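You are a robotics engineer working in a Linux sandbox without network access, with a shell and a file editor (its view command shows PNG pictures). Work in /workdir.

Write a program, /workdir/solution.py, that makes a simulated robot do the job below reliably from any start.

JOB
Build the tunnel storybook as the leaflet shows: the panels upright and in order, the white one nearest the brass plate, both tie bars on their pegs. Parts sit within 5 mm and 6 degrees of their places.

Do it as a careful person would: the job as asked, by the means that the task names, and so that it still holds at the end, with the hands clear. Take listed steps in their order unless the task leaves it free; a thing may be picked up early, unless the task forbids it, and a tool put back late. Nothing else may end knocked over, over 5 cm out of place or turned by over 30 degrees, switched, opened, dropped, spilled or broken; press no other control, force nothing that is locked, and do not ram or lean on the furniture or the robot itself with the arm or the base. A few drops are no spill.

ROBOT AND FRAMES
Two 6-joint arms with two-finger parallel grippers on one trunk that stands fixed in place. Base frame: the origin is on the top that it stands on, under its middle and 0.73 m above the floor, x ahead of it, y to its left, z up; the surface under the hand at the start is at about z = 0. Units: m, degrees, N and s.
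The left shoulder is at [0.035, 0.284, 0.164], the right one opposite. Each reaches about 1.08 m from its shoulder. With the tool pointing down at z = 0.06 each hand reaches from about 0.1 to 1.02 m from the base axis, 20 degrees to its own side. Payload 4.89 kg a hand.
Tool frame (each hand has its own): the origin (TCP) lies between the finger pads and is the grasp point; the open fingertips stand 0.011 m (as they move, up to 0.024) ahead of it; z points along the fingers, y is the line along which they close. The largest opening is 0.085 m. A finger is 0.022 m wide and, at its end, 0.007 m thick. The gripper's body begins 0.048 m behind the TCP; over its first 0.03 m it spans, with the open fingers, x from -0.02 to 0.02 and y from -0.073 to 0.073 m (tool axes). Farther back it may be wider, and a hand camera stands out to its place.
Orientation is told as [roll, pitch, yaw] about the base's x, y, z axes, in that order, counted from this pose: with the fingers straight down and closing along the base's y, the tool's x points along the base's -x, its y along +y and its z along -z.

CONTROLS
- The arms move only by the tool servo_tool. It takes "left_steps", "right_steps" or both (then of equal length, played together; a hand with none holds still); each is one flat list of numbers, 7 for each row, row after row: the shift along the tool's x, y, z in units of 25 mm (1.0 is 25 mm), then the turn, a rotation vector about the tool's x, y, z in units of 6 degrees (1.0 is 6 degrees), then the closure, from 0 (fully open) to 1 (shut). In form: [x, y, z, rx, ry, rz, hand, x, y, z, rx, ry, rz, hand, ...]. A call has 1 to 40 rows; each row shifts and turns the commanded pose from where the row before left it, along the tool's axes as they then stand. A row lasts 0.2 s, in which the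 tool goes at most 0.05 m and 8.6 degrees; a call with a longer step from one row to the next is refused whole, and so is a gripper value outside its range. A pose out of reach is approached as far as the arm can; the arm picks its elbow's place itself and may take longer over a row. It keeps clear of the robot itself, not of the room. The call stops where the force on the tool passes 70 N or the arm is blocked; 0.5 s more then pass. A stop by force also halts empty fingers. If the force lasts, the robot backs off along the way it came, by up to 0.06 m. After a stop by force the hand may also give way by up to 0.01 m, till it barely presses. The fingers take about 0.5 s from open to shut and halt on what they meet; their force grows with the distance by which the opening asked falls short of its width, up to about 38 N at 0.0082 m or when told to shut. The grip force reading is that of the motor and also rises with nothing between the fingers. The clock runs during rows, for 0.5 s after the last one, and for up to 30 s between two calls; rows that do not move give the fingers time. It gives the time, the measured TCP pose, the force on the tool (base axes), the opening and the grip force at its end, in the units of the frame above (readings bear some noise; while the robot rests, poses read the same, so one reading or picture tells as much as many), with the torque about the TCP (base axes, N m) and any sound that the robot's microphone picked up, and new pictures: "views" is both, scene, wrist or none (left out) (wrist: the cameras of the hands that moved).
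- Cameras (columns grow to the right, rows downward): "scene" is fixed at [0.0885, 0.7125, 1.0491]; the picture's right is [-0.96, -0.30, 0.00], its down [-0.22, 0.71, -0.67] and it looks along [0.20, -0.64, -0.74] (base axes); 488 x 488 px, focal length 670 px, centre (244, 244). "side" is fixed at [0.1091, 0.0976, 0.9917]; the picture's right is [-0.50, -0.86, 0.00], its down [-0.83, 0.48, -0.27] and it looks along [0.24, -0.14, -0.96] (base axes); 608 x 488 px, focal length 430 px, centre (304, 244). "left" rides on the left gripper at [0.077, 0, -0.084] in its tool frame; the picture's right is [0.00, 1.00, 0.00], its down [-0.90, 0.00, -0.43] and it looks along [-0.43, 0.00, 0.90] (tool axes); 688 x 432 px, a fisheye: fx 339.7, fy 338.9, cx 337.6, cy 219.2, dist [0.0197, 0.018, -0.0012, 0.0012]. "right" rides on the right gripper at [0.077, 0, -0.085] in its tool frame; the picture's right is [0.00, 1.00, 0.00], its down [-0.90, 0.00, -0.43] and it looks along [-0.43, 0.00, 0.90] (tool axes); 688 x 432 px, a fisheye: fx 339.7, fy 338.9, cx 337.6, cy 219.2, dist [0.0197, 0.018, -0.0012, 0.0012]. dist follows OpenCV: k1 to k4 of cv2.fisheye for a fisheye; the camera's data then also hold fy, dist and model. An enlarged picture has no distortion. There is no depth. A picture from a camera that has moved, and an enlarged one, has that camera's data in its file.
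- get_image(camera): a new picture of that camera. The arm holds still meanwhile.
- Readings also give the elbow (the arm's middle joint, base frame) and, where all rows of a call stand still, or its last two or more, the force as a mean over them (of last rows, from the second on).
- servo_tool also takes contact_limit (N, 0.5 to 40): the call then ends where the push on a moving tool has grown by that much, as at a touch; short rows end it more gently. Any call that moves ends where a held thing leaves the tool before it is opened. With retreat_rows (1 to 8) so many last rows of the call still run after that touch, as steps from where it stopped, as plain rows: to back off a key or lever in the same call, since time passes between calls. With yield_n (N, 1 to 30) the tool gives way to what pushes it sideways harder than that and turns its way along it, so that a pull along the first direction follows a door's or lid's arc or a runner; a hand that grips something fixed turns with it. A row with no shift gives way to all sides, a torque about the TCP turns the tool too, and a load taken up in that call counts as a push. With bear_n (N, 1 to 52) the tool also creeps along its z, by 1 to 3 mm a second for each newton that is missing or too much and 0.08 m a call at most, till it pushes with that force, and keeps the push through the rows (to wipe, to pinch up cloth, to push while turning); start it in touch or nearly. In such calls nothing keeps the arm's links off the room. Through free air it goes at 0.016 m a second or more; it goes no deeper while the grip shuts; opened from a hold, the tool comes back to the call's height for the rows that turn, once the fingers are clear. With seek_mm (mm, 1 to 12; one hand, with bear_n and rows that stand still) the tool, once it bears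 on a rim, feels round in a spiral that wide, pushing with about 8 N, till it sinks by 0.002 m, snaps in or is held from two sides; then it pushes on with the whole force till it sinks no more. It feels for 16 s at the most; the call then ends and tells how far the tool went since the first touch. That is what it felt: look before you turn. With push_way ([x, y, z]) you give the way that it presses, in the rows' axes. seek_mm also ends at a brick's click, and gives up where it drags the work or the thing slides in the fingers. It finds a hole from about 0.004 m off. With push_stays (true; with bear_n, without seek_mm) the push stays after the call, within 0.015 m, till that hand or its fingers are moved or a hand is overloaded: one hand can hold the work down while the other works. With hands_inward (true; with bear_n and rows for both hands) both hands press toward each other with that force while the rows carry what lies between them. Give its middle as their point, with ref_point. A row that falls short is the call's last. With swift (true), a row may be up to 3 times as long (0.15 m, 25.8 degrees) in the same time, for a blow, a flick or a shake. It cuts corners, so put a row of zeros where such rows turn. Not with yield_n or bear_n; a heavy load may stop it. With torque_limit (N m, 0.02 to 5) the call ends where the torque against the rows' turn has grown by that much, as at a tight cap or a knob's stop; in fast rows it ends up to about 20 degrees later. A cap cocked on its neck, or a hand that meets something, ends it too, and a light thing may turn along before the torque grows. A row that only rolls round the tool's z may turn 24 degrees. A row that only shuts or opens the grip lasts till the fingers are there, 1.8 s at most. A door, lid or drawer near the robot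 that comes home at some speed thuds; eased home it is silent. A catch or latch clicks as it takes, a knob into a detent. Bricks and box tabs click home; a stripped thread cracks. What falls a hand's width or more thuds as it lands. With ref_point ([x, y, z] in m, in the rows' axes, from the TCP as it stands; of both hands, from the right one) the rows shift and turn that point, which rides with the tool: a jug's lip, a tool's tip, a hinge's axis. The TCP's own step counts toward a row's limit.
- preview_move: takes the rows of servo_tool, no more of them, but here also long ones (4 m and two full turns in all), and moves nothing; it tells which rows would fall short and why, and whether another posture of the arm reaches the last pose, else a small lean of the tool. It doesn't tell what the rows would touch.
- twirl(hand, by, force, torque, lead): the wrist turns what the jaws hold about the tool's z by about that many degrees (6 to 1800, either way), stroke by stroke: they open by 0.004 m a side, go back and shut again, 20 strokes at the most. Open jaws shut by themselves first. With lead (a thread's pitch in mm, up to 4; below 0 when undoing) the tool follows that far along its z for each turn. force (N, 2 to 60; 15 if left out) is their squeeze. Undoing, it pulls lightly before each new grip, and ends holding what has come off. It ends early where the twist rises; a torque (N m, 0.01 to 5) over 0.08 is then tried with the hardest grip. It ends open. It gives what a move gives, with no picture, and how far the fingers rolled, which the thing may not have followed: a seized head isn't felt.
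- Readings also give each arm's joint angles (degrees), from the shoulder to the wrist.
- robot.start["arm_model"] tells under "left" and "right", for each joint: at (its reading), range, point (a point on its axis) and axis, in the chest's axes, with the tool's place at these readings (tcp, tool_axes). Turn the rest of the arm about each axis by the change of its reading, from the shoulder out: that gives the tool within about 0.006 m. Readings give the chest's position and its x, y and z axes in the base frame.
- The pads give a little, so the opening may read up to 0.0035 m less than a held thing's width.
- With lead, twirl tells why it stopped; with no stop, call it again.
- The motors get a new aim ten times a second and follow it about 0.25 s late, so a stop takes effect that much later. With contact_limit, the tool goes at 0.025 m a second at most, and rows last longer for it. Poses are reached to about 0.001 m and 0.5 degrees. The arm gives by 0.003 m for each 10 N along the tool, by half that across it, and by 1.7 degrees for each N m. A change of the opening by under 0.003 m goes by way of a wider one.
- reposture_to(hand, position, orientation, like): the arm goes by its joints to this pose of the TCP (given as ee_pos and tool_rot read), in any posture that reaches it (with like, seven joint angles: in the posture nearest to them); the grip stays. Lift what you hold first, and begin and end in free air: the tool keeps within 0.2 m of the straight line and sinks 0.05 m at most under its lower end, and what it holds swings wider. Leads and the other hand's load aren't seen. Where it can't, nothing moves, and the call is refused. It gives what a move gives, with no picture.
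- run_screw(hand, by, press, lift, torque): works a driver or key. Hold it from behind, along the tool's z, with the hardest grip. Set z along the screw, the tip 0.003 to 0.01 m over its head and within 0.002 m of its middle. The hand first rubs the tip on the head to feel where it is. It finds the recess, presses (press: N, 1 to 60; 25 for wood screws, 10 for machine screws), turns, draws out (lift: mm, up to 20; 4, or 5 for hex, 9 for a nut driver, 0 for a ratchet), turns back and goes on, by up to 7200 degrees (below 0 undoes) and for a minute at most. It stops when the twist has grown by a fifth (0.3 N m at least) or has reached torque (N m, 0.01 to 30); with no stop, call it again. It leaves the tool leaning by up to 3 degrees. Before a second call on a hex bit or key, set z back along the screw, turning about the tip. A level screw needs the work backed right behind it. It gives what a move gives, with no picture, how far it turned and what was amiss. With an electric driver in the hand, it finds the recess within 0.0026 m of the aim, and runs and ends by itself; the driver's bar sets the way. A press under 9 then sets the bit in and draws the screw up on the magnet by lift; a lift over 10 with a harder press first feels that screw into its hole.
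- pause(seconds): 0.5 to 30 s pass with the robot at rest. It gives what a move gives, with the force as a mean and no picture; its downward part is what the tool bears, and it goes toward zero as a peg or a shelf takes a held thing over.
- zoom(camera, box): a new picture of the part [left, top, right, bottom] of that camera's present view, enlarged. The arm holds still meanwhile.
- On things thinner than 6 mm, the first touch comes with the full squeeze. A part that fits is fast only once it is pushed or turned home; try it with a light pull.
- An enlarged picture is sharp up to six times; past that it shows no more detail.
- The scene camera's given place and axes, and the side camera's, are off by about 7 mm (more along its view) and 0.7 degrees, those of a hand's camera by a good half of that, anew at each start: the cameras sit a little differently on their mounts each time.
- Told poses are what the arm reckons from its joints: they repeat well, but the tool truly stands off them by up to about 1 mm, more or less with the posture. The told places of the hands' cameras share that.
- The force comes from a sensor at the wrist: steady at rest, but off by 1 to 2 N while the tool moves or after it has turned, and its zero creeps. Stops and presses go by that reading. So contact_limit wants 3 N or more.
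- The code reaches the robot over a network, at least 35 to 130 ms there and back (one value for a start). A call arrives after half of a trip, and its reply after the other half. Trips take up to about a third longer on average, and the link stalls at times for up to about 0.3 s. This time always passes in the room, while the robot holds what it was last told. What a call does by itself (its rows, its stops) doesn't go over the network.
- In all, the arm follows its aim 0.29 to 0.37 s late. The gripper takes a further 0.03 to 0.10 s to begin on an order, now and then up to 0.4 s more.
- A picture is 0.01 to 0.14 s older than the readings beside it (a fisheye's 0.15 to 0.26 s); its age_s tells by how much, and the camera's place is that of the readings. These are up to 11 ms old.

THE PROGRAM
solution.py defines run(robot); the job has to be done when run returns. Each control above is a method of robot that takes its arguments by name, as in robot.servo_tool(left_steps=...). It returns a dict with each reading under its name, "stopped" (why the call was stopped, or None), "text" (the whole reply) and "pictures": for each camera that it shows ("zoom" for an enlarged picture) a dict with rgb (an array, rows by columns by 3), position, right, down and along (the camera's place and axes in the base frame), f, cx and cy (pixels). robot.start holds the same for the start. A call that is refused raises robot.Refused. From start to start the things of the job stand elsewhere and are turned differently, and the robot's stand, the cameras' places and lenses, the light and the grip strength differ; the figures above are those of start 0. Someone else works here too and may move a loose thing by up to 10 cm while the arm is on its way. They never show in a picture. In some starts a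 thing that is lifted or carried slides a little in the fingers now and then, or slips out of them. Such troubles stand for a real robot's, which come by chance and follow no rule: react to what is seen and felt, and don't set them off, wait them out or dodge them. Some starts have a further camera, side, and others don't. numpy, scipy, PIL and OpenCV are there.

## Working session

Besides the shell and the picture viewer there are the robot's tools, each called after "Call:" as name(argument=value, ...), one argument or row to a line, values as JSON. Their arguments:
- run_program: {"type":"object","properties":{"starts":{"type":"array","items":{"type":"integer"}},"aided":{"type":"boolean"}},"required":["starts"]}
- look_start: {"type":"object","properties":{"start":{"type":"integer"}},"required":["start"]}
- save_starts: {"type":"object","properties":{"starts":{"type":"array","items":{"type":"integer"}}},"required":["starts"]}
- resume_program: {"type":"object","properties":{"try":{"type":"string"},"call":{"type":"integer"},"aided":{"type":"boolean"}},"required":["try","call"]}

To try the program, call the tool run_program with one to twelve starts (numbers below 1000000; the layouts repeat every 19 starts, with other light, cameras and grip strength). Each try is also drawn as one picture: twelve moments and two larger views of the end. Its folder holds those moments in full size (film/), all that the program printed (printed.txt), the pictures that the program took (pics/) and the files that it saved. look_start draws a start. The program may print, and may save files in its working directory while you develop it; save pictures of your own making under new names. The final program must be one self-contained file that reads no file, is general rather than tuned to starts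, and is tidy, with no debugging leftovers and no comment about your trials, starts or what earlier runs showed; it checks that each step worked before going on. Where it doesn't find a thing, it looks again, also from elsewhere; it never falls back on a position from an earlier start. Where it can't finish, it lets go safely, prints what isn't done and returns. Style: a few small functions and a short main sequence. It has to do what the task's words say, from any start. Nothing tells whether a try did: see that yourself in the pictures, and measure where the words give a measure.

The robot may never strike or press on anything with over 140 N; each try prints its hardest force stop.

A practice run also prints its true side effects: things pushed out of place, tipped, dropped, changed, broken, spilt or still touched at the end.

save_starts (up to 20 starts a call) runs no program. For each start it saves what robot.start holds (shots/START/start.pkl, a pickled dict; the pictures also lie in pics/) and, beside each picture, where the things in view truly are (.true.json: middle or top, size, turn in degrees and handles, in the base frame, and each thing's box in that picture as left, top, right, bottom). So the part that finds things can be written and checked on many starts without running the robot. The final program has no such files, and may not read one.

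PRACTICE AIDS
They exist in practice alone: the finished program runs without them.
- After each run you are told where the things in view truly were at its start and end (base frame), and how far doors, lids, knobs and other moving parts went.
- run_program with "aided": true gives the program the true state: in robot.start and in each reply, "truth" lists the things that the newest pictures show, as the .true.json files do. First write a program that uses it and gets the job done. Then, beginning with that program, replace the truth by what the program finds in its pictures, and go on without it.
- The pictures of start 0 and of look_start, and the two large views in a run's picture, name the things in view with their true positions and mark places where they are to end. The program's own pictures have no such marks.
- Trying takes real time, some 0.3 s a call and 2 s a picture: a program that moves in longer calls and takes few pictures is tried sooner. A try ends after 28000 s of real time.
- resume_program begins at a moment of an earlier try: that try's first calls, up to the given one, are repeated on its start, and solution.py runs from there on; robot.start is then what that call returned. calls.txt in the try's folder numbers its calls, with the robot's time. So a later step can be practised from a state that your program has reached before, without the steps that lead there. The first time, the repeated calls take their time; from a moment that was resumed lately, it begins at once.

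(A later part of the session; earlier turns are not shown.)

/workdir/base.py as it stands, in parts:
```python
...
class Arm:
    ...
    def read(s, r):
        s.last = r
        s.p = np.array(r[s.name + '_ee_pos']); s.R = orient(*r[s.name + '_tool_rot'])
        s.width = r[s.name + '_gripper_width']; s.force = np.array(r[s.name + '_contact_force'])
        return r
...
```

Call:
run_program(
  starts=[121,122,123,124,125,126,127,128,129,130,131,132],
)

```text
start 121: the program ran to its end; ended at 667 s after 313 calls; force stops 0; side effects: none; picture: runs/076_start121/film.png
truly, at the start (base frame, m): black pleated side middle [0.449, 0.186, 0.069], turned -169.0 degrees; black pleated side middle [0.376, -0.261, 0.069], turned -154.0 degrees; white painted panel middle [0.291, -0.303, 0.051], turned -64.0 degrees; green painted panel middle [0.267, 0.152, 0.051], turned -79.0 degrees; yellow painted panel middle [0.21, -0.343, 0.051], turned -64.0 degrees; teal painted panel middle [0.4, 0.177, 0.051], turned -79.0 degrees; pink painted panel middle [0.331, -0.283, 0.051], turned -64.0 degrees; blue painted panel middle [0.311, 0.16, 0.051], turned -79.0 degrees; red painted panel middle [0.25, -0.323, 0.051], turned -64.0 degrees; orange painted panel middle [0.356, 0.168, 0.051], turned -79.0 degrees; dark tie bar middle [0.193, -0.043, 0.005], turned -90.0 degrees; dark tie bar middle [0.483, -0.103, 0.005], turned -102.0 degrees; storybook leaflet middle [0.617, -0.106, 0.133], turned -90.0 degrees; slotted rack middle [0.363, 0.17, 0.01], turned -79.0 degrees; brown front cover middle [0.49, 0.442, 0.014], turned -90.0 degrees; orange page flap middle [0.405, 0.42, 0.012], turned to -0.0 degrees (shut 180.0, open 0.0)
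truly, at the end (base frame, m): black pleated side middle [0.341, -0.122, 0.076], turned 90.0 degrees; black pleated side middle [0.34, -0.005, 0.076], turned -90.0 degrees; white painted panel middle [0.281, -0.063, 0.078], turned -90.0 degrees; green painted panel middle [0.298, -0.063, 0.078], turned -90.0 degrees; yellow painted panel middle [0.316, -0.063, 0.078], turned -90.0 degrees; teal painted panel middle [0.333, -0.063, 0.078], turned -90.0 degrees; pink painted panel middle [0.349, -0.063, 0.078], turned -90.0 degrees; blue painted panel middle [0.366, -0.063, 0.078], turned -90.0 degrees; red painted panel middle [0.384, -0.063, 0.078], turned -90.0 degrees; orange painted panel middle [0.4, -0.063, 0.078], turned -90.0 degrees; dark tie bar middle [0.405, -0.064, 0.131], turned -90.0 degrees; dark tie bar middle [0.275, -0.063, 0.131], turned -90.0 degrees; dark wooden plinth middle [0.341, -0.063, 0.019], turned -90.0 degrees; slotted rack middle [0.362, 0.17, 0.01], turned -79.0 degrees; slotted rack middle [0.296, -0.301, 0.01], turned -64.0 degrees; storybook leaflet middle [0.617, -0.106, 0.133], turned -90.0 degrees
truly, parts that move: orange page flap turns from 180 (shut) to 0 (open) degrees: -0 at the start, -0 to -0 on the way, -0 at the end; purple page flap turns from 180 (shut) to 0 (open) degrees: -0 at the start, -0 to -0 on the way, -0 at the end
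back tie bar: the fingers met something on their way
The storybook is built.

start 122: the program ran to its end; ended at 549 s after 264 calls; force stops 0; side effects: none; picture: runs/076_start122/film.png
truly, at the start (base frame, m): black pleated side middle [0.377, 0.147, 0.069], turned -174.0 degrees; black pleated side middle [0.428, -0.307, 0.069], turned 176.0 degrees; white painted panel middle [0.334, -0.3, 0.051], turned -94.0 degrees; green painted panel middle [0.194, 0.127, 0.051], turned -84.0 degrees; yellow painted panel middle [0.244, -0.293, 0.051], turned -94.0 degrees; teal painted panel middle [0.328, 0.141, 0.051], turned -84.0 degrees; pink painted panel middle [0.379, -0.303, 0.051], turned -94.0 degrees; blue painted panel middle [0.238, 0.132, 0.051], turned -84.0 degrees; red painted panel middle [0.289, -0.296, 0.051], turned -94.0 degrees; orange painted panel middle [0.283, 0.136, 0.051], turned -84.0 degrees; dark tie bar middle [0.203, -0.065, 0.005], turned -102.0 degrees; dark tie bar middle [0.515, -0.041, 0.005], turned 90.0 degrees; storybook leaflet middle [0.663, -0.075, 0.133], turned -86.0 degrees; dark wooden plinth middle [0.39, -0.062, 0.019], turned -90.0 degrees; brown front cover middle [0.54, 0.442, 0.014], turned -90.0 degrees; slotted rack middle [0.342, -0.3, 0.01], turned -94.0 degrees
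truly, at the end (base frame, m): black pleated side middle [0.391, -0.122, 0.076], turned 90.0 degrees; black pleated side middle [0.391, -0.004, 0.076], turned -90.0 degrees; white painted panel middle [0.331, -0.063, 0.078], turned -90.0 degrees; green painted panel middle [0.349, -0.062, 0.078], turned -90.0 degrees; yellow painted panel middle [0.366, -0.063, 0.078], turned -90.0 degrees; teal painted panel middle [0.383, -0.063, 0.078], turned -90.0 degrees; pink painted panel middle [0.4, -0.062, 0.078], turned -90.0 degrees; blue painted panel middle [0.416, -0.063, 0.078], turned -90.0 degrees; red painted panel middle [0.433, -0.063, 0.078], turned -90.0 degrees; orange painted panel middle [0.45, -0.063, 0.078], turned -90.0 degrees; dark tie bar middle [0.326, -0.062, 0.131], turned -90.0 degrees; dark tie bar middle [0.455, -0.063, 0.131], turned 90.0 degrees; dark wooden plinth middle [0.391, -0.063, 0.019], turned -90.0 degrees; slotted rack middle [0.344, -0.3, 0.01], turned -94.0 degrees; slotted rack middle [0.293, 0.137, 0.01], turned -84.0 degrees; storybook leaflet middle [0.663, -0.075, 0.133], turned -86.0 degrees
truly, parts that move: purple page flap turns from 180 (shut) to 0 (open) degrees: -0 at the start, -0 to -0 on the way, -0 at the end; orange page flap turns from 180 (shut) to 0 (open) degrees: -0 at the start, -0 to -0 on the way, -0 at the end
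The storybook is built.

start 123: the program ran to its end; ended at 550 s after 270 calls; force stops 0; side effects: none; picture: runs/076_start123/film.png
truly, at the start (base frame, m): black pleated side middle [0.412, 0.134, 0.069], turned 168.0 degrees; black pleated side middle [0.359, -0.31, 0.069], turned 172.0 degrees; white painted panel middle [0.265, -0.297, 0.051], turned -98.0 degrees; green painted panel middle [0.231, 0.173, 0.051], turned -102.0 degrees; yellow painted panel middle [0.176, -0.284, 0.051], turned -98.0 degrees; teal painted panel middle [0.363, 0.144, 0.051], turned -102.0 degrees; pink painted panel middle [0.31, -0.303, 0.051], turned -98.0 degrees; blue painted panel middle [0.275, 0.163, 0.051], turned -102.0 degrees; red painted panel middle [0.221, -0.29, 0.051], turned -98.0 degrees; orange painted panel middle [0.319, 0.154, 0.051], turned -102.0 degrees; dark tie bar middle [0.147, -0.146, 0.005], turned 5.0 degrees; dark tie bar middle [0.479, -0.09, 0.005], turned 70.0 degrees; storybook leaflet middle [0.624, -0.062, 0.133], turned -90.0 degrees; slotted rack middle [0.327, 0.152, 0.01], turned -102.0 degrees; dark wooden plinth middle [0.34, -0.062, 0.019], turned -90.0 degrees; brown front cover middle [0.49, 0.442, 0.014], turned -90.0 degrees
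truly, at the end (base frame, m): black pleated side middle [0.341, -0.004, 0.076], turned -90.0 degrees; black pleated side middle [0.341, -0.121, 0.076], turned 90.0 degrees; white painted panel middle [0.281, -0.062, 0.078], turned -90.0 degrees; green painted panel middle [0.299, -0.063, 0.078], turned -90.0 degrees; yellow painted panel middle [0.316, -0.063, 0.078], turned -90.0 degrees; teal painted panel middle [0.333, -0.063, 0.078], turned -90.0 degrees; pink painted panel middle [0.35, -0.063, 0.078], turned -90.0 degrees; blue painted panel middle [0.367, -0.063, 0.078], turned -90.0 degrees; red painted panel middle [0.383, -0.063, 0.078], turned -90.0 degrees; orange painted panel middle [0.4, -0.063, 0.078], turned -90.0 degrees; dark tie bar middle [0.275, -0.063, 0.131], turned 90.0 degrees; dark tie bar middle [0.405, -0.064, 0.131], turned 90.0 degrees; dark wooden plinth middle [0.341, -0.063, 0.019], turned -90.0 degrees; slotted rack middle [0.326, 0.152, 0.01], turned -102.0 degrees; slotted rack middle [0.274, -0.298, 0.01], turned -99.0 degrees; storybook leaflet middle [0.624, -0.062, 0.133], turned -90.0 degrees
truly, parts that move: orange page flap turns from 180 (shut) to 0 (open) degrees: -0 at the start, -0 to -0 on the way, -0 at the end; purple page flap turns from 180 (shut) to 0 (open) degrees: -0 at the start, -0 to -0 on the way, -0 at the end
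The storybook is built.

start 124: the program ran to its end; ended at 505 s after 247 calls; force stops 0; side effects: none; picture: runs/076_start124/film.png
truly, at the start (base frame, m): black pleated side middle [0.523, 0.126, 0.069], turned 175.0 degrees; black pleated side middle [0.451, -0.355, 0.069], turned 164.0 degrees; white painted panel middle [0.36, -0.329, 0.051], turned -106.0 degrees; green painted panel middle [0.339, 0.142, 0.051], turned -95.0 degrees; yellow painted panel middle [0.273, -0.305, 0.051], turned -106.0 degrees; teal painted panel middle [0.474, 0.131, 0.051], turned -95.0 degrees; pink painted panel middle [0.403, -0.341, 0.051], turned -106.0 degrees; blue painted panel middle [0.384, 0.138, 0.051], turned -95.0 degrees; red painted panel middle [0.316, -0.317, 0.051], turned -106.0 degrees; orange painted panel middle [0.429, 0.135, 0.051], turned -95.0 degrees; dark tie bar middle [0.201, 0.093, 0.005], turned 103.0 degrees; dark tie bar middle [0.547, -0.188, 0.005], turned -91.0 degrees; storybook leaflet middle [0.674, -0.112, 0.133], turned -90.0 degrees; slotted rack middle [0.367, -0.332, 0.01], turned -106.0 degrees; dark wooden plinth middle [0.39, -0.112, 0.019], turned -90.0 degrees; slotted rack middle [0.437, 0.134, 0.01], turned -95.0 degrees
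truly, at the end (base frame, m): black pleated side middle [0.391, -0.054, 0.076], turned -90.0 degrees; black pleated side middle [0.391, -0.171, 0.076], turned 90.0 degrees; white painted panel middle [0.332, -0.113, 0.078], turned -90.0 degrees; green painted panel middle [0.349, -0.114, 0.078], turned -91.0 degrees; yellow painted panel middle [0.366, -0.114, 0.078], turned -90.0 degrees; teal painted panel middle [0.383, -0.114, 0.078], turned -90.0 degrees; pink painted panel middle [0.4, -0.113, 0.078], turned -90.0 degrees; blue painted panel middle [0.417, -0.113, 0.078], turned -90.0 degrees; red painted panel middle [0.434, -0.113, 0.078], turned -90.0 degrees; orange painted panel middle [0.45, -0.113, 0.078], turned -90.0 degrees; dark tie bar middle [0.326, -0.113, 0.131], turned 90.0 degrees; dark tie bar middle [0.456, -0.113, 0.131], turned -90.0 degrees; dark wooden plinth middle [0.391, -0.113, 0.019], turned -90.0 degrees; slotted rack middle [0.371, -0.332, 0.01], turned -105.0 degrees; slotted rack middle [0.441, 0.134, 0.01], turned -95.0 degrees; storybook leaflet middle [0.674, -0.112, 0.133], turned -90.0 degrees
truly, parts that move: orange page flap turns from 180 (shut) to 0 (open) degrees: -0 at the start, -0 to -0 on the way, -0 at the end; purple page flap turns from 180 (shut) to 0 (open) degrees: -0 at the start, -0 to -0 on the way, -0 at the end
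The storybook is built.

start 125: the program ran to its end; ended at 538 s after 264 calls; force stops 0; side effects: none; picture: runs/076_start125/film.png
truly, at the start (base frame, m): black pleated side middle [0.509, 0.082, 0.069], turned 171.0 degrees; black pleated side middle [0.484, -0.33, 0.069], turned -169.0 degrees; white painted panel middle [0.391, -0.347, 0.051], turned -79.0 degrees; green painted panel middle [0.326, 0.11, 0.051], turned -99.0 degrees; yellow painted panel middle [0.303, -0.364, 0.051], turned -79.0 degrees; teal painted panel middle [0.46, 0.089, 0.051], turned -99.0 degrees; pink painted panel middle [0.435, -0.339, 0.051], turned -79.0 degrees; blue painted panel middle [0.371, 0.103, 0.051], turned -99.0 degrees; red painted panel middle [0.347, -0.356, 0.051], turned -79.0 degrees; orange painted panel middle [0.415, 0.096, 0.051], turned -99.0 degrees; dark tie bar middle [0.197, -0.175, 0.005], turned 168.0 degrees; dark tie bar middle [0.513, -0.157, 0.005], turned -93.0 degrees; storybook leaflet middle [0.662, -0.157, 0.133], turned -91.0 degrees; slotted rack middle [0.423, 0.095, 0.01], turned -99.0 degrees; slotted rack middle [0.399, -0.346, 0.01], turned -79.0 degrees; dark wooden plinth middle [0.39, -0.112, 0.019], turned -90.0 degrees
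truly, at the end (base frame, m): black pleated side middle [0.391, -0.055, 0.076], turned -90.0 degrees; black pleated side middle [0.39, -0.172, 0.076], turned 90.0 degrees; white painted panel middle [0.331, -0.113, 0.078], turned -90.0 degrees; green painted panel middle [0.349, -0.114, 0.078], turned -91.0 degrees; yellow painted panel middle [0.366, -0.113, 0.078], turned -90.0 degrees; teal painted panel middle [0.383, -0.113, 0.078], turned -90.0 degrees; pink painted panel middle [0.399, -0.114, 0.078], turned -90.0 degrees; blue painted panel middle [0.416, -0.113, 0.078], turned -90.0 degrees; red painted panel middle [0.433, -0.113, 0.078], turned -90.0 degrees; orange painted panel middle [0.45, -0.113, 0.078], turned -90.0 degrees; dark tie bar middle [0.325, -0.113, 0.131], turned 90.0 degrees; dark tie bar middle [0.454, -0.114, 0.131], turned -91.0 degrees; dark wooden plinth middle [0.391, -0.113, 0.019], turned -90.0 degrees; slotted rack middle [0.398, -0.346, 0.01], turned -79.0 degrees; slotted rack middle [0.422, 0.095, 0.01], turned -99.0 degrees; storybook leaflet middle [0.662, -0.157, 0.133], turned -91.0 degrees
truly, parts that move: orange page flap turns from 180 (shut) to 0 (open) degrees: -0 at the start, -0 to -0 on the way, -0 at the end; purple page flap turns from 180 (shut) to 0 (open) degrees: -0 at the start, -0 to -0 on the way, -0 at the end
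The storybook is built.

start 126: the program ran to its end; ended at 568 s after 266 calls; force stops 0; side effects: none; picture: runs/076_start126/film.png
truly, at the start (base frame, m): black pleated side middle [0.385, 0.191, 0.069], turned 176.0 degrees; black pleated side middle [0.448, -0.27, 0.069], turned -153.0 degrees; white painted panel middle [0.364, -0.314, 0.051], turned -63.0 degrees; green painted panel middle [0.201, 0.205, 0.051], turned -94.0 degrees; yellow painted panel middle [0.284, -0.355, 0.051], turned -63.0 degrees; teal painted panel middle [0.336, 0.194, 0.051], turned -94.0 degrees; pink painted panel middle [0.404, -0.293, 0.051], turned -63.0 degrees; blue painted panel middle [0.246, 0.201, 0.051], turned -94.0 degrees; red painted panel middle [0.324, -0.334, 0.051], turned -63.0 degrees; orange painted panel middle [0.291, 0.198, 0.051], turned -94.0 degrees; dark tie bar middle [0.172, -0.094, 0.005], turned -98.0 degrees; dark tie bar middle [0.483, -0.068, 0.005], turned -76.0 degrees; storybook leaflet middle [0.624, -0.062, 0.133], turned -90.0 degrees; brown front cover middle [0.49, 0.442, 0.014], turned -90.0 degrees; orange page flap middle [0.405, 0.42, 0.012], turned to -0.0 degrees (shut 180.0, open 0.0); slotted rack middle [0.299, 0.197, 0.01], turned -94.0 degrees
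truly, at the end (base frame, m): black pleated side middle [0.34, -0.005, 0.076], turned -90.0 degrees; black pleated side middle [0.34, -0.122, 0.076], turned 90.0 degrees; white painted panel middle [0.281, -0.063, 0.078], turned -90.0 degrees; green painted panel middle [0.298, -0.063, 0.078], turned -90.0 degrees; yellow painted panel middle [0.315, -0.063, 0.078], turned -90.0 degrees; teal painted panel middle [0.332, -0.063, 0.078], turned -90.0 degrees; pink painted panel middle [0.349, -0.063, 0.078], turned -90.0 degrees; blue painted panel middle [0.366, -0.063, 0.078], turned -90.0 degrees; red painted panel middle [0.383, -0.063, 0.078], turned -90.0 degrees; orange painted panel middle [0.4, -0.063, 0.078], turned -90.0 degrees; dark tie bar middle [0.404, -0.063, 0.131], turned -90.0 degrees; dark tie bar middle [0.275, -0.064, 0.131], turned -90.0 degrees; dark wooden plinth middle [0.341, -0.063, 0.019], turned -90.0 degrees; slotted rack middle [0.37, -0.311, 0.01], turned -63.0 degrees; storybook leaflet middle [0.624, -0.062, 0.133], turned -90.0 degrees; slotted rack middle [0.298, 0.197, 0.01], turned -94.0 degrees
truly, parts that move: orange page flap turns from 180 (shut) to 0 (open) degrees: -0 at the start, -0 to -0 on the way, -0 at the end; purple page flap turns from 180 (shut) to 0 (open) degrees: -0 at the start, -0 to -0 on the way, -0 at the end
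The storybook is built.

start 127: the program ran to its end; ended at 561 s after 265 calls; force stops 0; side effects: none; picture: runs/076_start127/film.png
truly, at the start (base frame, m): black pleated side middle [0.395, 0.168, 0.069], turned -161.0 degrees; black pleated side middle [0.513, -0.324, 0.069], turned 178.0 degrees; white painted panel middle [0.418, -0.32, 0.051], turned -92.0 degrees; green painted panel middle [0.221, 0.107, 0.051], turned -71.0 degrees; yellow painted panel middle [0.328, -0.317, 0.051], turned -92.0 degrees; teal painted panel middle [0.348, 0.152, 0.051], turned -71.0 degrees; pink painted panel middle [0.463, -0.322, 0.051], turned -92.0 degrees; blue painted panel middle [0.263, 0.122, 0.051], turned -71.0 degrees; red painted panel middle [0.373, -0.319, 0.051], turned -92.0 degrees; orange painted panel middle [0.306, 0.137, 0.051], turned -71.0 degrees; dark tie bar middle [0.137, -0.147, 0.005], turned -113.0 degrees; dark tie bar middle [0.533, -0.093, 0.005], turned -95.0 degrees; storybook leaflet middle [0.669, -0.139, 0.133], turned -88.0 degrees; orange page flap middle [0.455, 0.37, 0.012], turned to -0.0 degrees (shut 180.0, open 0.0); brown front cover middle [0.54, 0.392, 0.014], turned -90.0 degrees; slotted rack middle [0.426, -0.321, 0.01], turned -92.0 degrees
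truly, at the end (base frame, m): black pleated side middle [0.391, -0.054, 0.076], turned -90.0 degrees; black pleated side middle [0.391, -0.171, 0.076], turned 90.0 degrees; white painted panel middle [0.331, -0.113, 0.078], turned -90.0 degrees; green painted panel middle [0.349, -0.112, 0.078], turned -90.0 degrees; yellow painted panel middle [0.366, -0.112, 0.078], turned -90.0 degrees; teal painted panel middle [0.383, -0.112, 0.078], turned -90.0 degrees; pink painted panel middle [0.4, -0.113, 0.078], turned -90.0 degrees; blue painted panel middle [0.417, -0.112, 0.078], turned -90.0 degrees; red painted panel middle [0.433, -0.112, 0.078], turned -90.0 degrees; orange painted panel middle [0.451, -0.112, 0.078], turned -90.0 degrees; dark tie bar middle [0.455, -0.112, 0.131], turned -90.0 degrees; dark tie bar middle [0.326, -0.113, 0.131], turned -90.0 degrees; dark wooden plinth middle [0.391, -0.112, 0.019], turned -90.0 degrees; slotted rack middle [0.316, 0.14, 0.01], turned -71.0 degrees; slotted rack middle [0.429, -0.321, 0.01], turned -92.0 degrees; storybook leaflet middle [0.669, -0.139, 0.133], turned -88.0 degrees
truly, parts that move: orange page flap turns from 180 (shut) to 0 (open) degrees: -0 at the start, -0 to -0 on the way, -0 at the end; purple page flap turns from 180 (shut) to 0 (open) degrees: -0 at the start, -0 to -0 on the way, -0 at the end
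The storybook is built.

start 128: the program ran to its end; ended at 729 s after 320 calls; force stops 0; side effects: none; picture: runs/076_start128/film.png
truly, at the start (base frame, m): black pleated side middle [0.467, 0.091, 0.069], turned 170.0 degrees; black pleated side middle [0.488, -0.335, 0.069], turned -170.0 degrees; white painted panel middle [0.395, -0.351, 0.051], turned -80.0 degrees; green painted panel middle [0.285, 0.124, 0.051], turned -100.0 degrees; yellow painted panel middle [0.306, -0.366, 0.051], turned -80.0 degrees; teal painted panel middle [0.418, 0.1, 0.051], turned -100.0 degrees; pink painted panel middle [0.439, -0.343, 0.051], turned -80.0 degrees; blue painted panel middle [0.329, 0.116, 0.051], turned -100.0 degrees; red painted panel middle [0.35, -0.359, 0.051], turned -80.0 degrees; orange painted panel middle [0.373, 0.108, 0.051], turned -100.0 degrees; dark tie bar middle [0.228, -0.022, 0.005], turned -87.0 degrees; dark tie bar middle [0.522, -0.129, 0.005], turned -87.0 degrees; storybook leaflet middle [0.654, -0.121, 0.133], turned -89.0 degrees; slotted rack middle [0.403, -0.35, 0.01], turned -80.0 degrees; dark wooden plinth middle [0.39, -0.112, 0.019], turned -90.0 degrees; brown front cover middle [0.54, 0.392, 0.014], turned -90.0 degrees
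truly, at the end (base frame, m): black pleated side middle [0.391, -0.054, 0.076], turned -90.0 degrees; black pleated side middle [0.391, -0.171, 0.076], turned 90.0 degrees; white painted panel middle [0.331, -0.112, 0.078], turned -90.0 degrees; green painted panel middle [0.349, -0.113, 0.078], turned -90.0 degrees; yellow painted panel middle [0.366, -0.113, 0.078], turned -90.0 degrees; teal painted panel middle [0.383, -0.113, 0.078], turned -90.0 degrees; pink painted panel middle [0.4, -0.113, 0.078], turned -90.0 degrees; blue painted panel middle [0.417, -0.113, 0.078], turned -90.0 degrees; red painted panel middle [0.433, -0.113, 0.078], turned -90.0 degrees; orange painted panel middle [0.45, -0.113, 0.078], turned -90.0 degrees; dark tie bar middle [0.455, -0.113, 0.131], turned -90.0 degrees; dark tie bar middle [0.325, -0.112, 0.131], turned -90.0 degrees; dark wooden plinth middle [0.391, -0.113, 0.019], turned -90.0 degrees; slotted rack middle [0.386, 0.105, 0.01], turned -100.0 degrees; storybook leaflet middle [0.654, -0.121, 0.133], turned -89.0 degrees; slotted rack middle [0.405, -0.349, 0.01], turned -80.0 degrees
truly, parts that move: orange page flap turns from 180 (shut) to 0 (open) degrees: -0 at the start, -0 to -0 on the way, -0 at the end; purple page flap turns from 180 (shut) to 0 (open) degrees: -0 at the start, -0 to -0 on the way, -0 at the end
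front tie bar: the fingers met something on their way
The storybook is built.

start 129: the program ran to its end; ended at 547 s after 264 calls; force stops 0; side effects: none; picture: runs/076_start129/film.png
truly, at the start (base frame, m): black pleated side middle [0.457, 0.197, 0.069], turned -180.0 degrees; black pleated side middle [0.411, -0.296, 0.069], turned 174.0 degrees; white painted panel middle [0.317, -0.287, 0.051], turned -96.0 degrees; green painted panel middle [0.273, 0.196, 0.051], turned -90.0 degrees; yellow painted panel middle [0.227, -0.278, 0.051], turned -96.0 degrees; teal painted panel middle [0.408, 0.196, 0.051], turned -90.0 degrees; pink painted panel middle [0.362, -0.291, 0.051], turned -96.0 degrees; blue painted panel middle [0.318, 0.196, 0.051], turned -90.0 degrees; red painted panel middle [0.272, -0.283, 0.051], turned -96.0 degrees; orange painted panel middle [0.363, 0.196, 0.051], turned -90.0 degrees; dark tie bar middle [0.095, 0.051, 0.005], turned 71.0 degrees; dark tie bar middle [0.474, -0.087, 0.005], turned -96.0 degrees; storybook leaflet middle [0.607, -0.095, 0.133], turned -89.0 degrees; brown front cover middle [0.49, 0.442, 0.014], turned -90.0 degrees; binding leaflet middle [0.624, 0.713, 0.133], turned -90.0 degrees; orange page flap middle [0.405, 0.42, 0.012], turned to -0.0 degrees (shut 180.0, open 0.0)
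truly, at the end (base frame, m): black pleated side middle [0.34, -0.004, 0.076], turned -90.0 degrees; black pleated side middle [0.34, -0.121, 0.076], turned 90.0 degrees; white painted panel middle [0.281, -0.062, 0.078], turned -90.0 degrees; green painted panel middle [0.298, -0.063, 0.078], turned -90.0 degrees; yellow painted panel middle [0.315, -0.062, 0.078], turned -90.0 degrees; teal painted panel middle [0.332, -0.063, 0.078], turned -90.0 degrees; pink painted panel middle [0.349, -0.062, 0.078], turned -90.0 degrees; blue painted panel middle [0.367, -0.062, 0.078], turned -90.0 degrees; red painted panel middle [0.383, -0.063, 0.078], turned -90.0 degrees; orange painted panel middle [0.4, -0.063, 0.078], turned -90.0 degrees; dark tie bar middle [0.275, -0.063, 0.131], turned 90.0 degrees; dark tie bar middle [0.404, -0.062, 0.131], turned -90.0 degrees; dark wooden plinth middle [0.341, -0.063, 0.019], turned -90.0 degrees; slotted rack middle [0.325, -0.288, 0.01], turned -96.0 degrees; storybook leaflet middle [0.607, -0.095, 0.133], turned -89.0 degrees; slotted rack middle [0.369, 0.196, 0.01], turned -89.0 degrees
truly, parts that move: orange page flap turns from 180 (shut) to 0 (open) degrees: -0 at the start, -0 to -0 on the way, -0 at the end; purple page flap turns from 180 (shut) to 0 (open) degrees: -0 at the start, -0 to -0 on the way, -0 at the end
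The storybook is built.

start 130: the program ran to its end; ended at 566 s after 276 calls; force stops 0; side effects: none; picture: runs/076_start130/film.png
truly, at the start (base frame, m): black pleated side middle [0.431, 0.191, 0.069], turned -164.0 degrees; black pleated side middle [0.433, -0.35, 0.069], turned 166.0 degrees; white painted panel middle [0.342, -0.326, 0.051], turned -104.0 degrees; green painted panel middle [0.253, 0.141, 0.051], turned -74.0 degrees; yellow painted panel middle [0.254, -0.304, 0.051], turned -104.0 degrees; teal painted panel middle [0.383, 0.178, 0.051], turned -74.0 degrees; pink painted panel middle [0.385, -0.337, 0.051], turned -104.0 degrees; blue painted panel middle [0.297, 0.154, 0.051], turned -74.0 degrees; red painted panel middle [0.298, -0.315, 0.051], turned -104.0 degrees; orange painted panel middle [0.34, 0.166, 0.051], turned -74.0 degrees; dark tie bar middle [0.191, -0.019, 0.005], turned -124.0 degrees; dark tie bar middle [0.145, -0.186, 0.005], turned 175.0 degrees; storybook leaflet middle [0.605, -0.14, 0.133], turned -93.0 degrees; dark wooden plinth middle [0.34, -0.062, 0.019], turned -90.0 degrees; brown front cover middle [0.49, 0.442, 0.014], turned -90.0 degrees; slotted rack middle [0.349, -0.328, 0.01], turned -104.0 degrees
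truly, at the end (base frame, m): black pleated side middle [0.34, -0.005, 0.076], turned -90.0 degrees; black pleated side middle [0.34, -0.122, 0.076], turned 90.0 degrees; white painted panel middle [0.281, -0.063, 0.078], turned -90.0 degrees; green painted panel middle [0.298, -0.063, 0.078], turned -90.0 degrees; yellow painted panel middle [0.315, -0.063, 0.078], turned -90.0 degrees; teal painted panel middle [0.332, -0.063, 0.078], turned -90.0 degrees; pink painted panel middle [0.349, -0.063, 0.078], turned -90.0 degrees; blue painted panel middle [0.366, -0.063, 0.078], turned -90.0 degrees; red painted panel middle [0.383, -0.063, 0.078], turned -90.0 degrees; orange painted panel middle [0.4, -0.063, 0.078], turned -90.0 degrees; dark tie bar middle [0.404, -0.064, 0.131], turned -90.0 degrees; dark tie bar middle [0.275, -0.064, 0.131], turned 90.0 degrees; dark wooden plinth middle [0.341, -0.063, 0.019], turned -90.0 degrees; slotted rack middle [0.349, -0.328, 0.01], turned -105.0 degrees; storybook leaflet middle [0.605, -0.14, 0.133], turned -93.0 degrees; slotted rack middle [0.344, 0.167, 0.01], turned -74.0 degrees
truly, parts that move: purple page flap turns from 180 (shut) to 0 (open) degrees: -0 at the start, -0 to -0 on the way, -0 at the end; orange page flap turns from 180 (shut) to 0 (open) degrees: -0 at the start, -0 to -0 on the way, -0 at the end
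pink panel: stopped in row 8 (left hand): the held thing left the tool; the commanded pose is now the measured one
The storybook is built.

start 131: the program ran to its end; ended at 573 s after 264 calls; force stops 0; side effects: none; picture: runs/076_start131/film.png
truly, at the start (base frame, m): black pleated side middle [0.379, 0.166, 0.069], turned 165.0 degrees; black pleated side middle [0.394, -0.328, 0.069], turned 173.0 degrees; white painted panel middle [0.3, -0.317, 0.051], turned -97.0 degrees; green painted panel middle [0.201, 0.213, 0.051], turned -105.0 degrees; yellow painted panel middle [0.211, -0.305, 0.051], turned -97.0 degrees; teal painted panel middle [0.331, 0.178, 0.051], turned -105.0 degrees; pink painted panel middle [0.345, -0.322, 0.051], turned -97.0 degrees; blue painted panel middle [0.244, 0.201, 0.051], turned -105.0 degrees; red painted panel middle [0.256, -0.311, 0.051], turned -97.0 degrees; orange painted panel middle [0.288, 0.19, 0.051], turned -105.0 degrees; dark tie bar middle [0.135, 0.006, 0.005], turned -176.0 degrees; dark tie bar middle [0.479, 0.008, 0.005], turned -89.0 degrees; storybook leaflet middle [0.617, -0.018, 0.133], turned -89.0 degrees; brown front cover middle [0.49, 0.442, 0.014], turned -90.0 degrees; orange page flap middle [0.405, 0.42, 0.012], turned to -0.0 degrees (shut 180.0, open 0.0); dark wooden plinth middle [0.34, -0.062, 0.019], turned -90.0 degrees
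truly, at the end (base frame, m): black pleated side middle [0.341, -0.121, 0.076], turned 90.0 degrees; black pleated side middle [0.34, -0.004, 0.076], turned -90.0 degrees; white painted panel middle [0.281, -0.062, 0.078], turned -90.0 degrees; green painted panel middle [0.299, -0.063, 0.078], turned -90.0 degrees; yellow painted panel middle [0.315, -0.063, 0.078], turned -90.0 degrees; teal painted panel middle [0.332, -0.063, 0.078], turned -90.0 degrees; pink painted panel middle [0.35, -0.063, 0.078], turned -90.0 degrees; blue painted panel middle [0.367, -0.062, 0.078], turned -90.0 degrees; red painted panel middle [0.383, -0.062, 0.078], turned -90.0 degrees; orange painted panel middle [0.401, -0.063, 0.078], turned -90.0 degrees; dark tie bar middle [0.404, -0.062, 0.131], turned -90.0 degrees; dark tie bar middle [0.275, -0.062, 0.131], turned -90.0 degrees; dark wooden plinth middle [0.341, -0.062, 0.019], turned -90.0 degrees; slotted rack middle [0.308, -0.317, 0.01], turned -97.0 degrees; slotted rack middle [0.293, 0.188, 0.01], turned -105.0 degrees; storybook leaflet middle [0.617, -0.018, 0.133], turned -89.0 degrees
truly, parts that move: orange page flap turns from 180 (shut) to 0 (open) degrees: -0 at the start, -0 to -0 on the way, -0 at the end; purple page flap turns from 180 (shut) to 0 (open) degrees: -0 at the start, -0 to -0 on the way, -0 at the end
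The storybook is built.

start 132: the program ran to its end; ended at 579 s after 279 calls; force stops 0; side effects: none; picture: runs/076_start132/film.png
truly, at the start (base frame, m): black pleated side middle [0.401, 0.079, 0.069], turned -178.0 degrees; black pleated side middle [0.473, -0.36, 0.069], turned 171.0 degrees; white painted panel middle [0.379, -0.345, 0.051], turned -99.0 degrees; green painted panel middle [0.216, 0.074, 0.051], turned -88.0 degrees; yellow painted panel middle [0.291, -0.331, 0.051], turned -99.0 degrees; teal painted panel middle [0.351, 0.078, 0.051], turned -88.0 degrees; pink painted panel middle [0.424, -0.352, 0.051], turned -99.0 degrees; blue painted panel middle [0.261, 0.075, 0.051], turned -88.0 degrees; red painted panel middle [0.335, -0.338, 0.051], turned -99.0 degrees; orange painted panel middle [0.306, 0.076, 0.051], turned -88.0 degrees; dark tie bar middle [0.114, -0.102, 0.005], turned 61.0 degrees; dark tie bar middle [0.516, -0.12, 0.005], turned -89.0 degrees; storybook leaflet middle [0.657, -0.034, 0.133], turned -86.0 degrees; slotted rack middle [0.387, -0.346, 0.01], turned -99.0 degrees; dark wooden plinth middle [0.39, -0.112, 0.019], turned -90.0 degrees; slotted rack middle [0.314, 0.077, 0.01], turned -88.0 degrees
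truly, at the end (base frame, m): black pleated side middle [0.39, -0.054, 0.076], turned -90.0 degrees; black pleated side middle [0.39, -0.172, 0.076], turned 90.0 degrees; white painted panel middle [0.331, -0.113, 0.078], turned -90.0 degrees; green painted panel middle [0.349, -0.113, 0.078], turned -90.0 degrees; yellow painted panel middle [0.366, -0.112, 0.078], turned -90.0 degrees; teal painted panel middle [0.383, -0.112, 0.078], turned -90.0 degrees; pink painted panel middle [0.4, -0.113, 0.078], turned -90.0 degrees; blue painted panel middle [0.416, -0.113, 0.078], turned -90.0 degrees; red painted panel middle [0.434, -0.113, 0.078], turned -90.0 degrees; orange painted panel middle [0.451, -0.113, 0.078], turned -90.0 degrees; dark tie bar middle [0.325, -0.113, 0.131], turned 90.0 degrees; dark tie bar middle [0.454, -0.112, 0.131], turned -90.0 degrees; dark wooden plinth middle [0.391, -0.113, 0.019], turned -90.0 degrees; slotted rack middle [0.312, 0.077, 0.01], turned -88.0 degrees; slotted rack middle [0.382, -0.345, 0.01], turned -99.0 degrees; storybook leaflet middle [0.657, -0.034, 0.133], turned -86.0 degrees
truly, parts that move: orange page flap turns from 180 (shut) to 0 (open) degrees: -0 at the start, -0 to -0 on the way, -0 at the end; purple page flap turns from 180 (shut) to 0 (open) degrees: -0 at the start, -0 to -0 on the way, -0 at the end
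pink panel: stopped in row 9 (left hand): the held thing left the tool; the commanded pose is now the measured one
The storybook is built.
```

View /workdir/runs/076_start128/film.png

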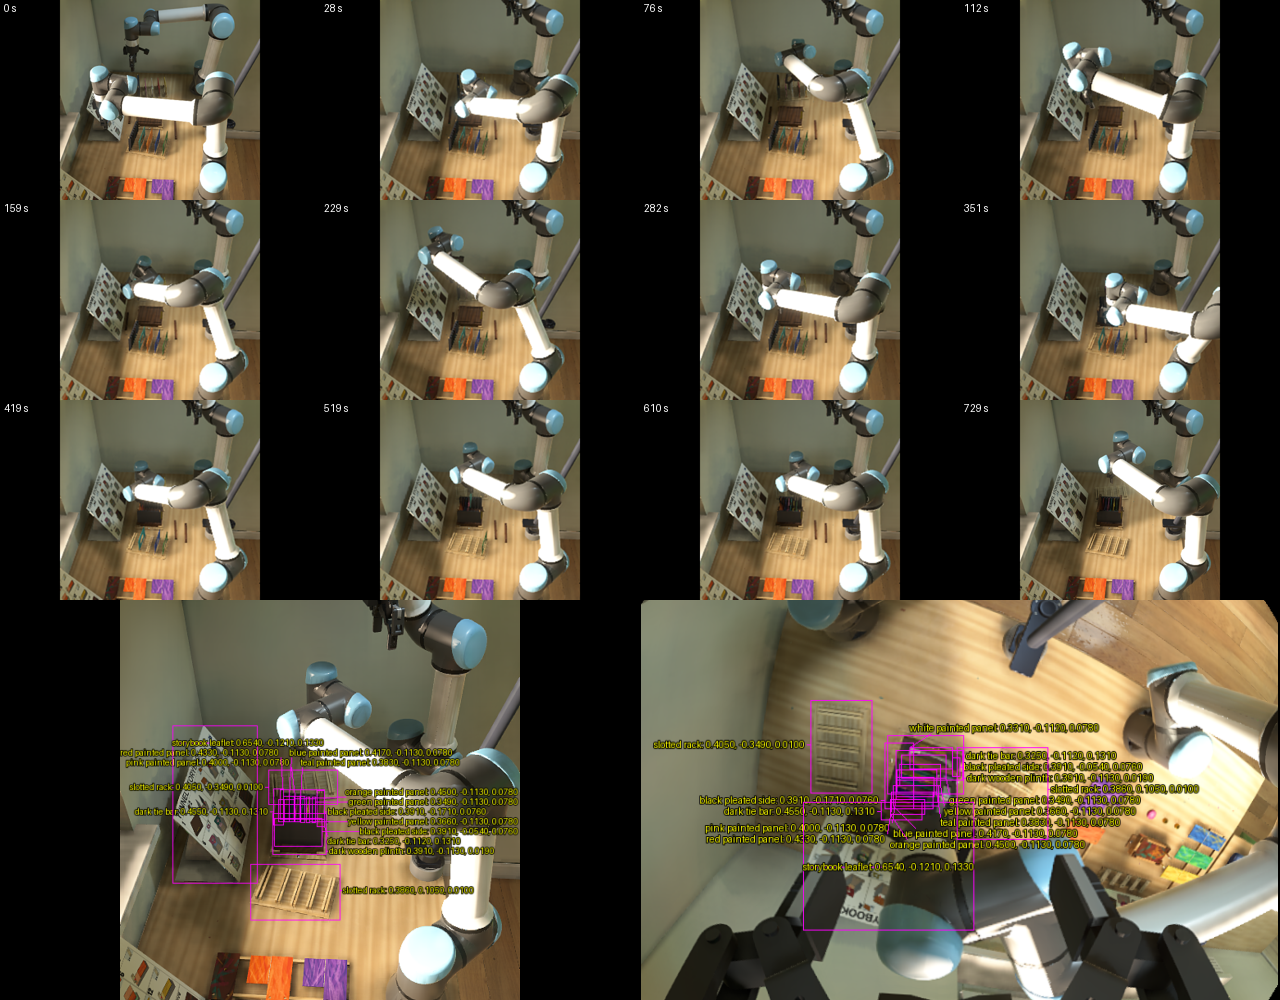

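```bash
cd /workdir; cmp solution.py old/final_v8.py && echo same; grep -n -E "open\(|pickle|truth|LOG|import " solution.py; grep -n "#" solution.py | grep -v -- "-----"; python - <<'E'
import ast,re
s=open('solution.py').read(); t=ast.parse(s)
names=[n.name for n in ast.walk(t) if isinstance(n,(ast.FunctionDef,ast.ClassDef))]+[x.id for n in t.body if isinstance(n,ast.Assign) for x in n.targets if isinstance(x,ast.Name)]
print('unused',[n for n in names if len(re.findall(r'\b'+n+r'\b',s))<2])
E
```

```text
same
2:import itertools
3:from collections import namedtuple
4:from contextlib import suppress
6:import cv2
7:import numpy as np
8:from numpy.linalg import inv, norm
9:from scipy.optimize import least_squares
10:from scipy.spatial.transform import Rotation
72:# A part's frame lies in the middle of its top, with x along it, y to its front and z up.
73:# A shape is a list of convex pieces, each given by its corners (written in mm).
109:# In mm: the size; how high the top is where the part is laid out; where the fingertips go (y, z); the opening of the
110:# fingers as they come and as they let go; how far the part goes in; how much higher the hand may stop with it home.
124:LEAFLET = [block((-280, 280), (-100, 0), (0, 300))]  # from the middle of its foot, along its sloping face
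127:LEAFLET_ORDER = ['orange', 'red', 'blue', 'pink', 'teal', 'yellow', 'green', 'white']  # back to front
129:# Each paint's hue as (log red/green, log blue/green), less that of the table.
491:             (0.48, -0.12, 0.33, 15)]  # x, y, z, pitch
492:CLEAR_HEIGHT = 0.165  # what is carried passes over the book and the racks at this height
641:            facing = (part.place @ grip)[0, 0]  # errors cancel if the hand faces as when it measured the plinth
665:    pivot = shift(z=-SIDE.height * MM if part.kind is SIDE else 0)  # of a thin panel only the top is seen well
703:    if part.kind is BAR:  # with one end hidden, its middle may be far from where it seemed to be
715:    aim = level(pose) @ shift(y=0.035 if part.kind is PANEL else 0)  # a panel is seen a little from its front
722:        with suppress(Trouble):  # a blocked way or a hidden part calls for the next view
764:    if kind is PANEL:  # seen edge-on it cannot be measured, but its grooves guide it
813:        if arm.pose[2, 3] > hand_at(aside, 64)[2, 3]:  # the foot still rests on the rail
unused ['run']
```

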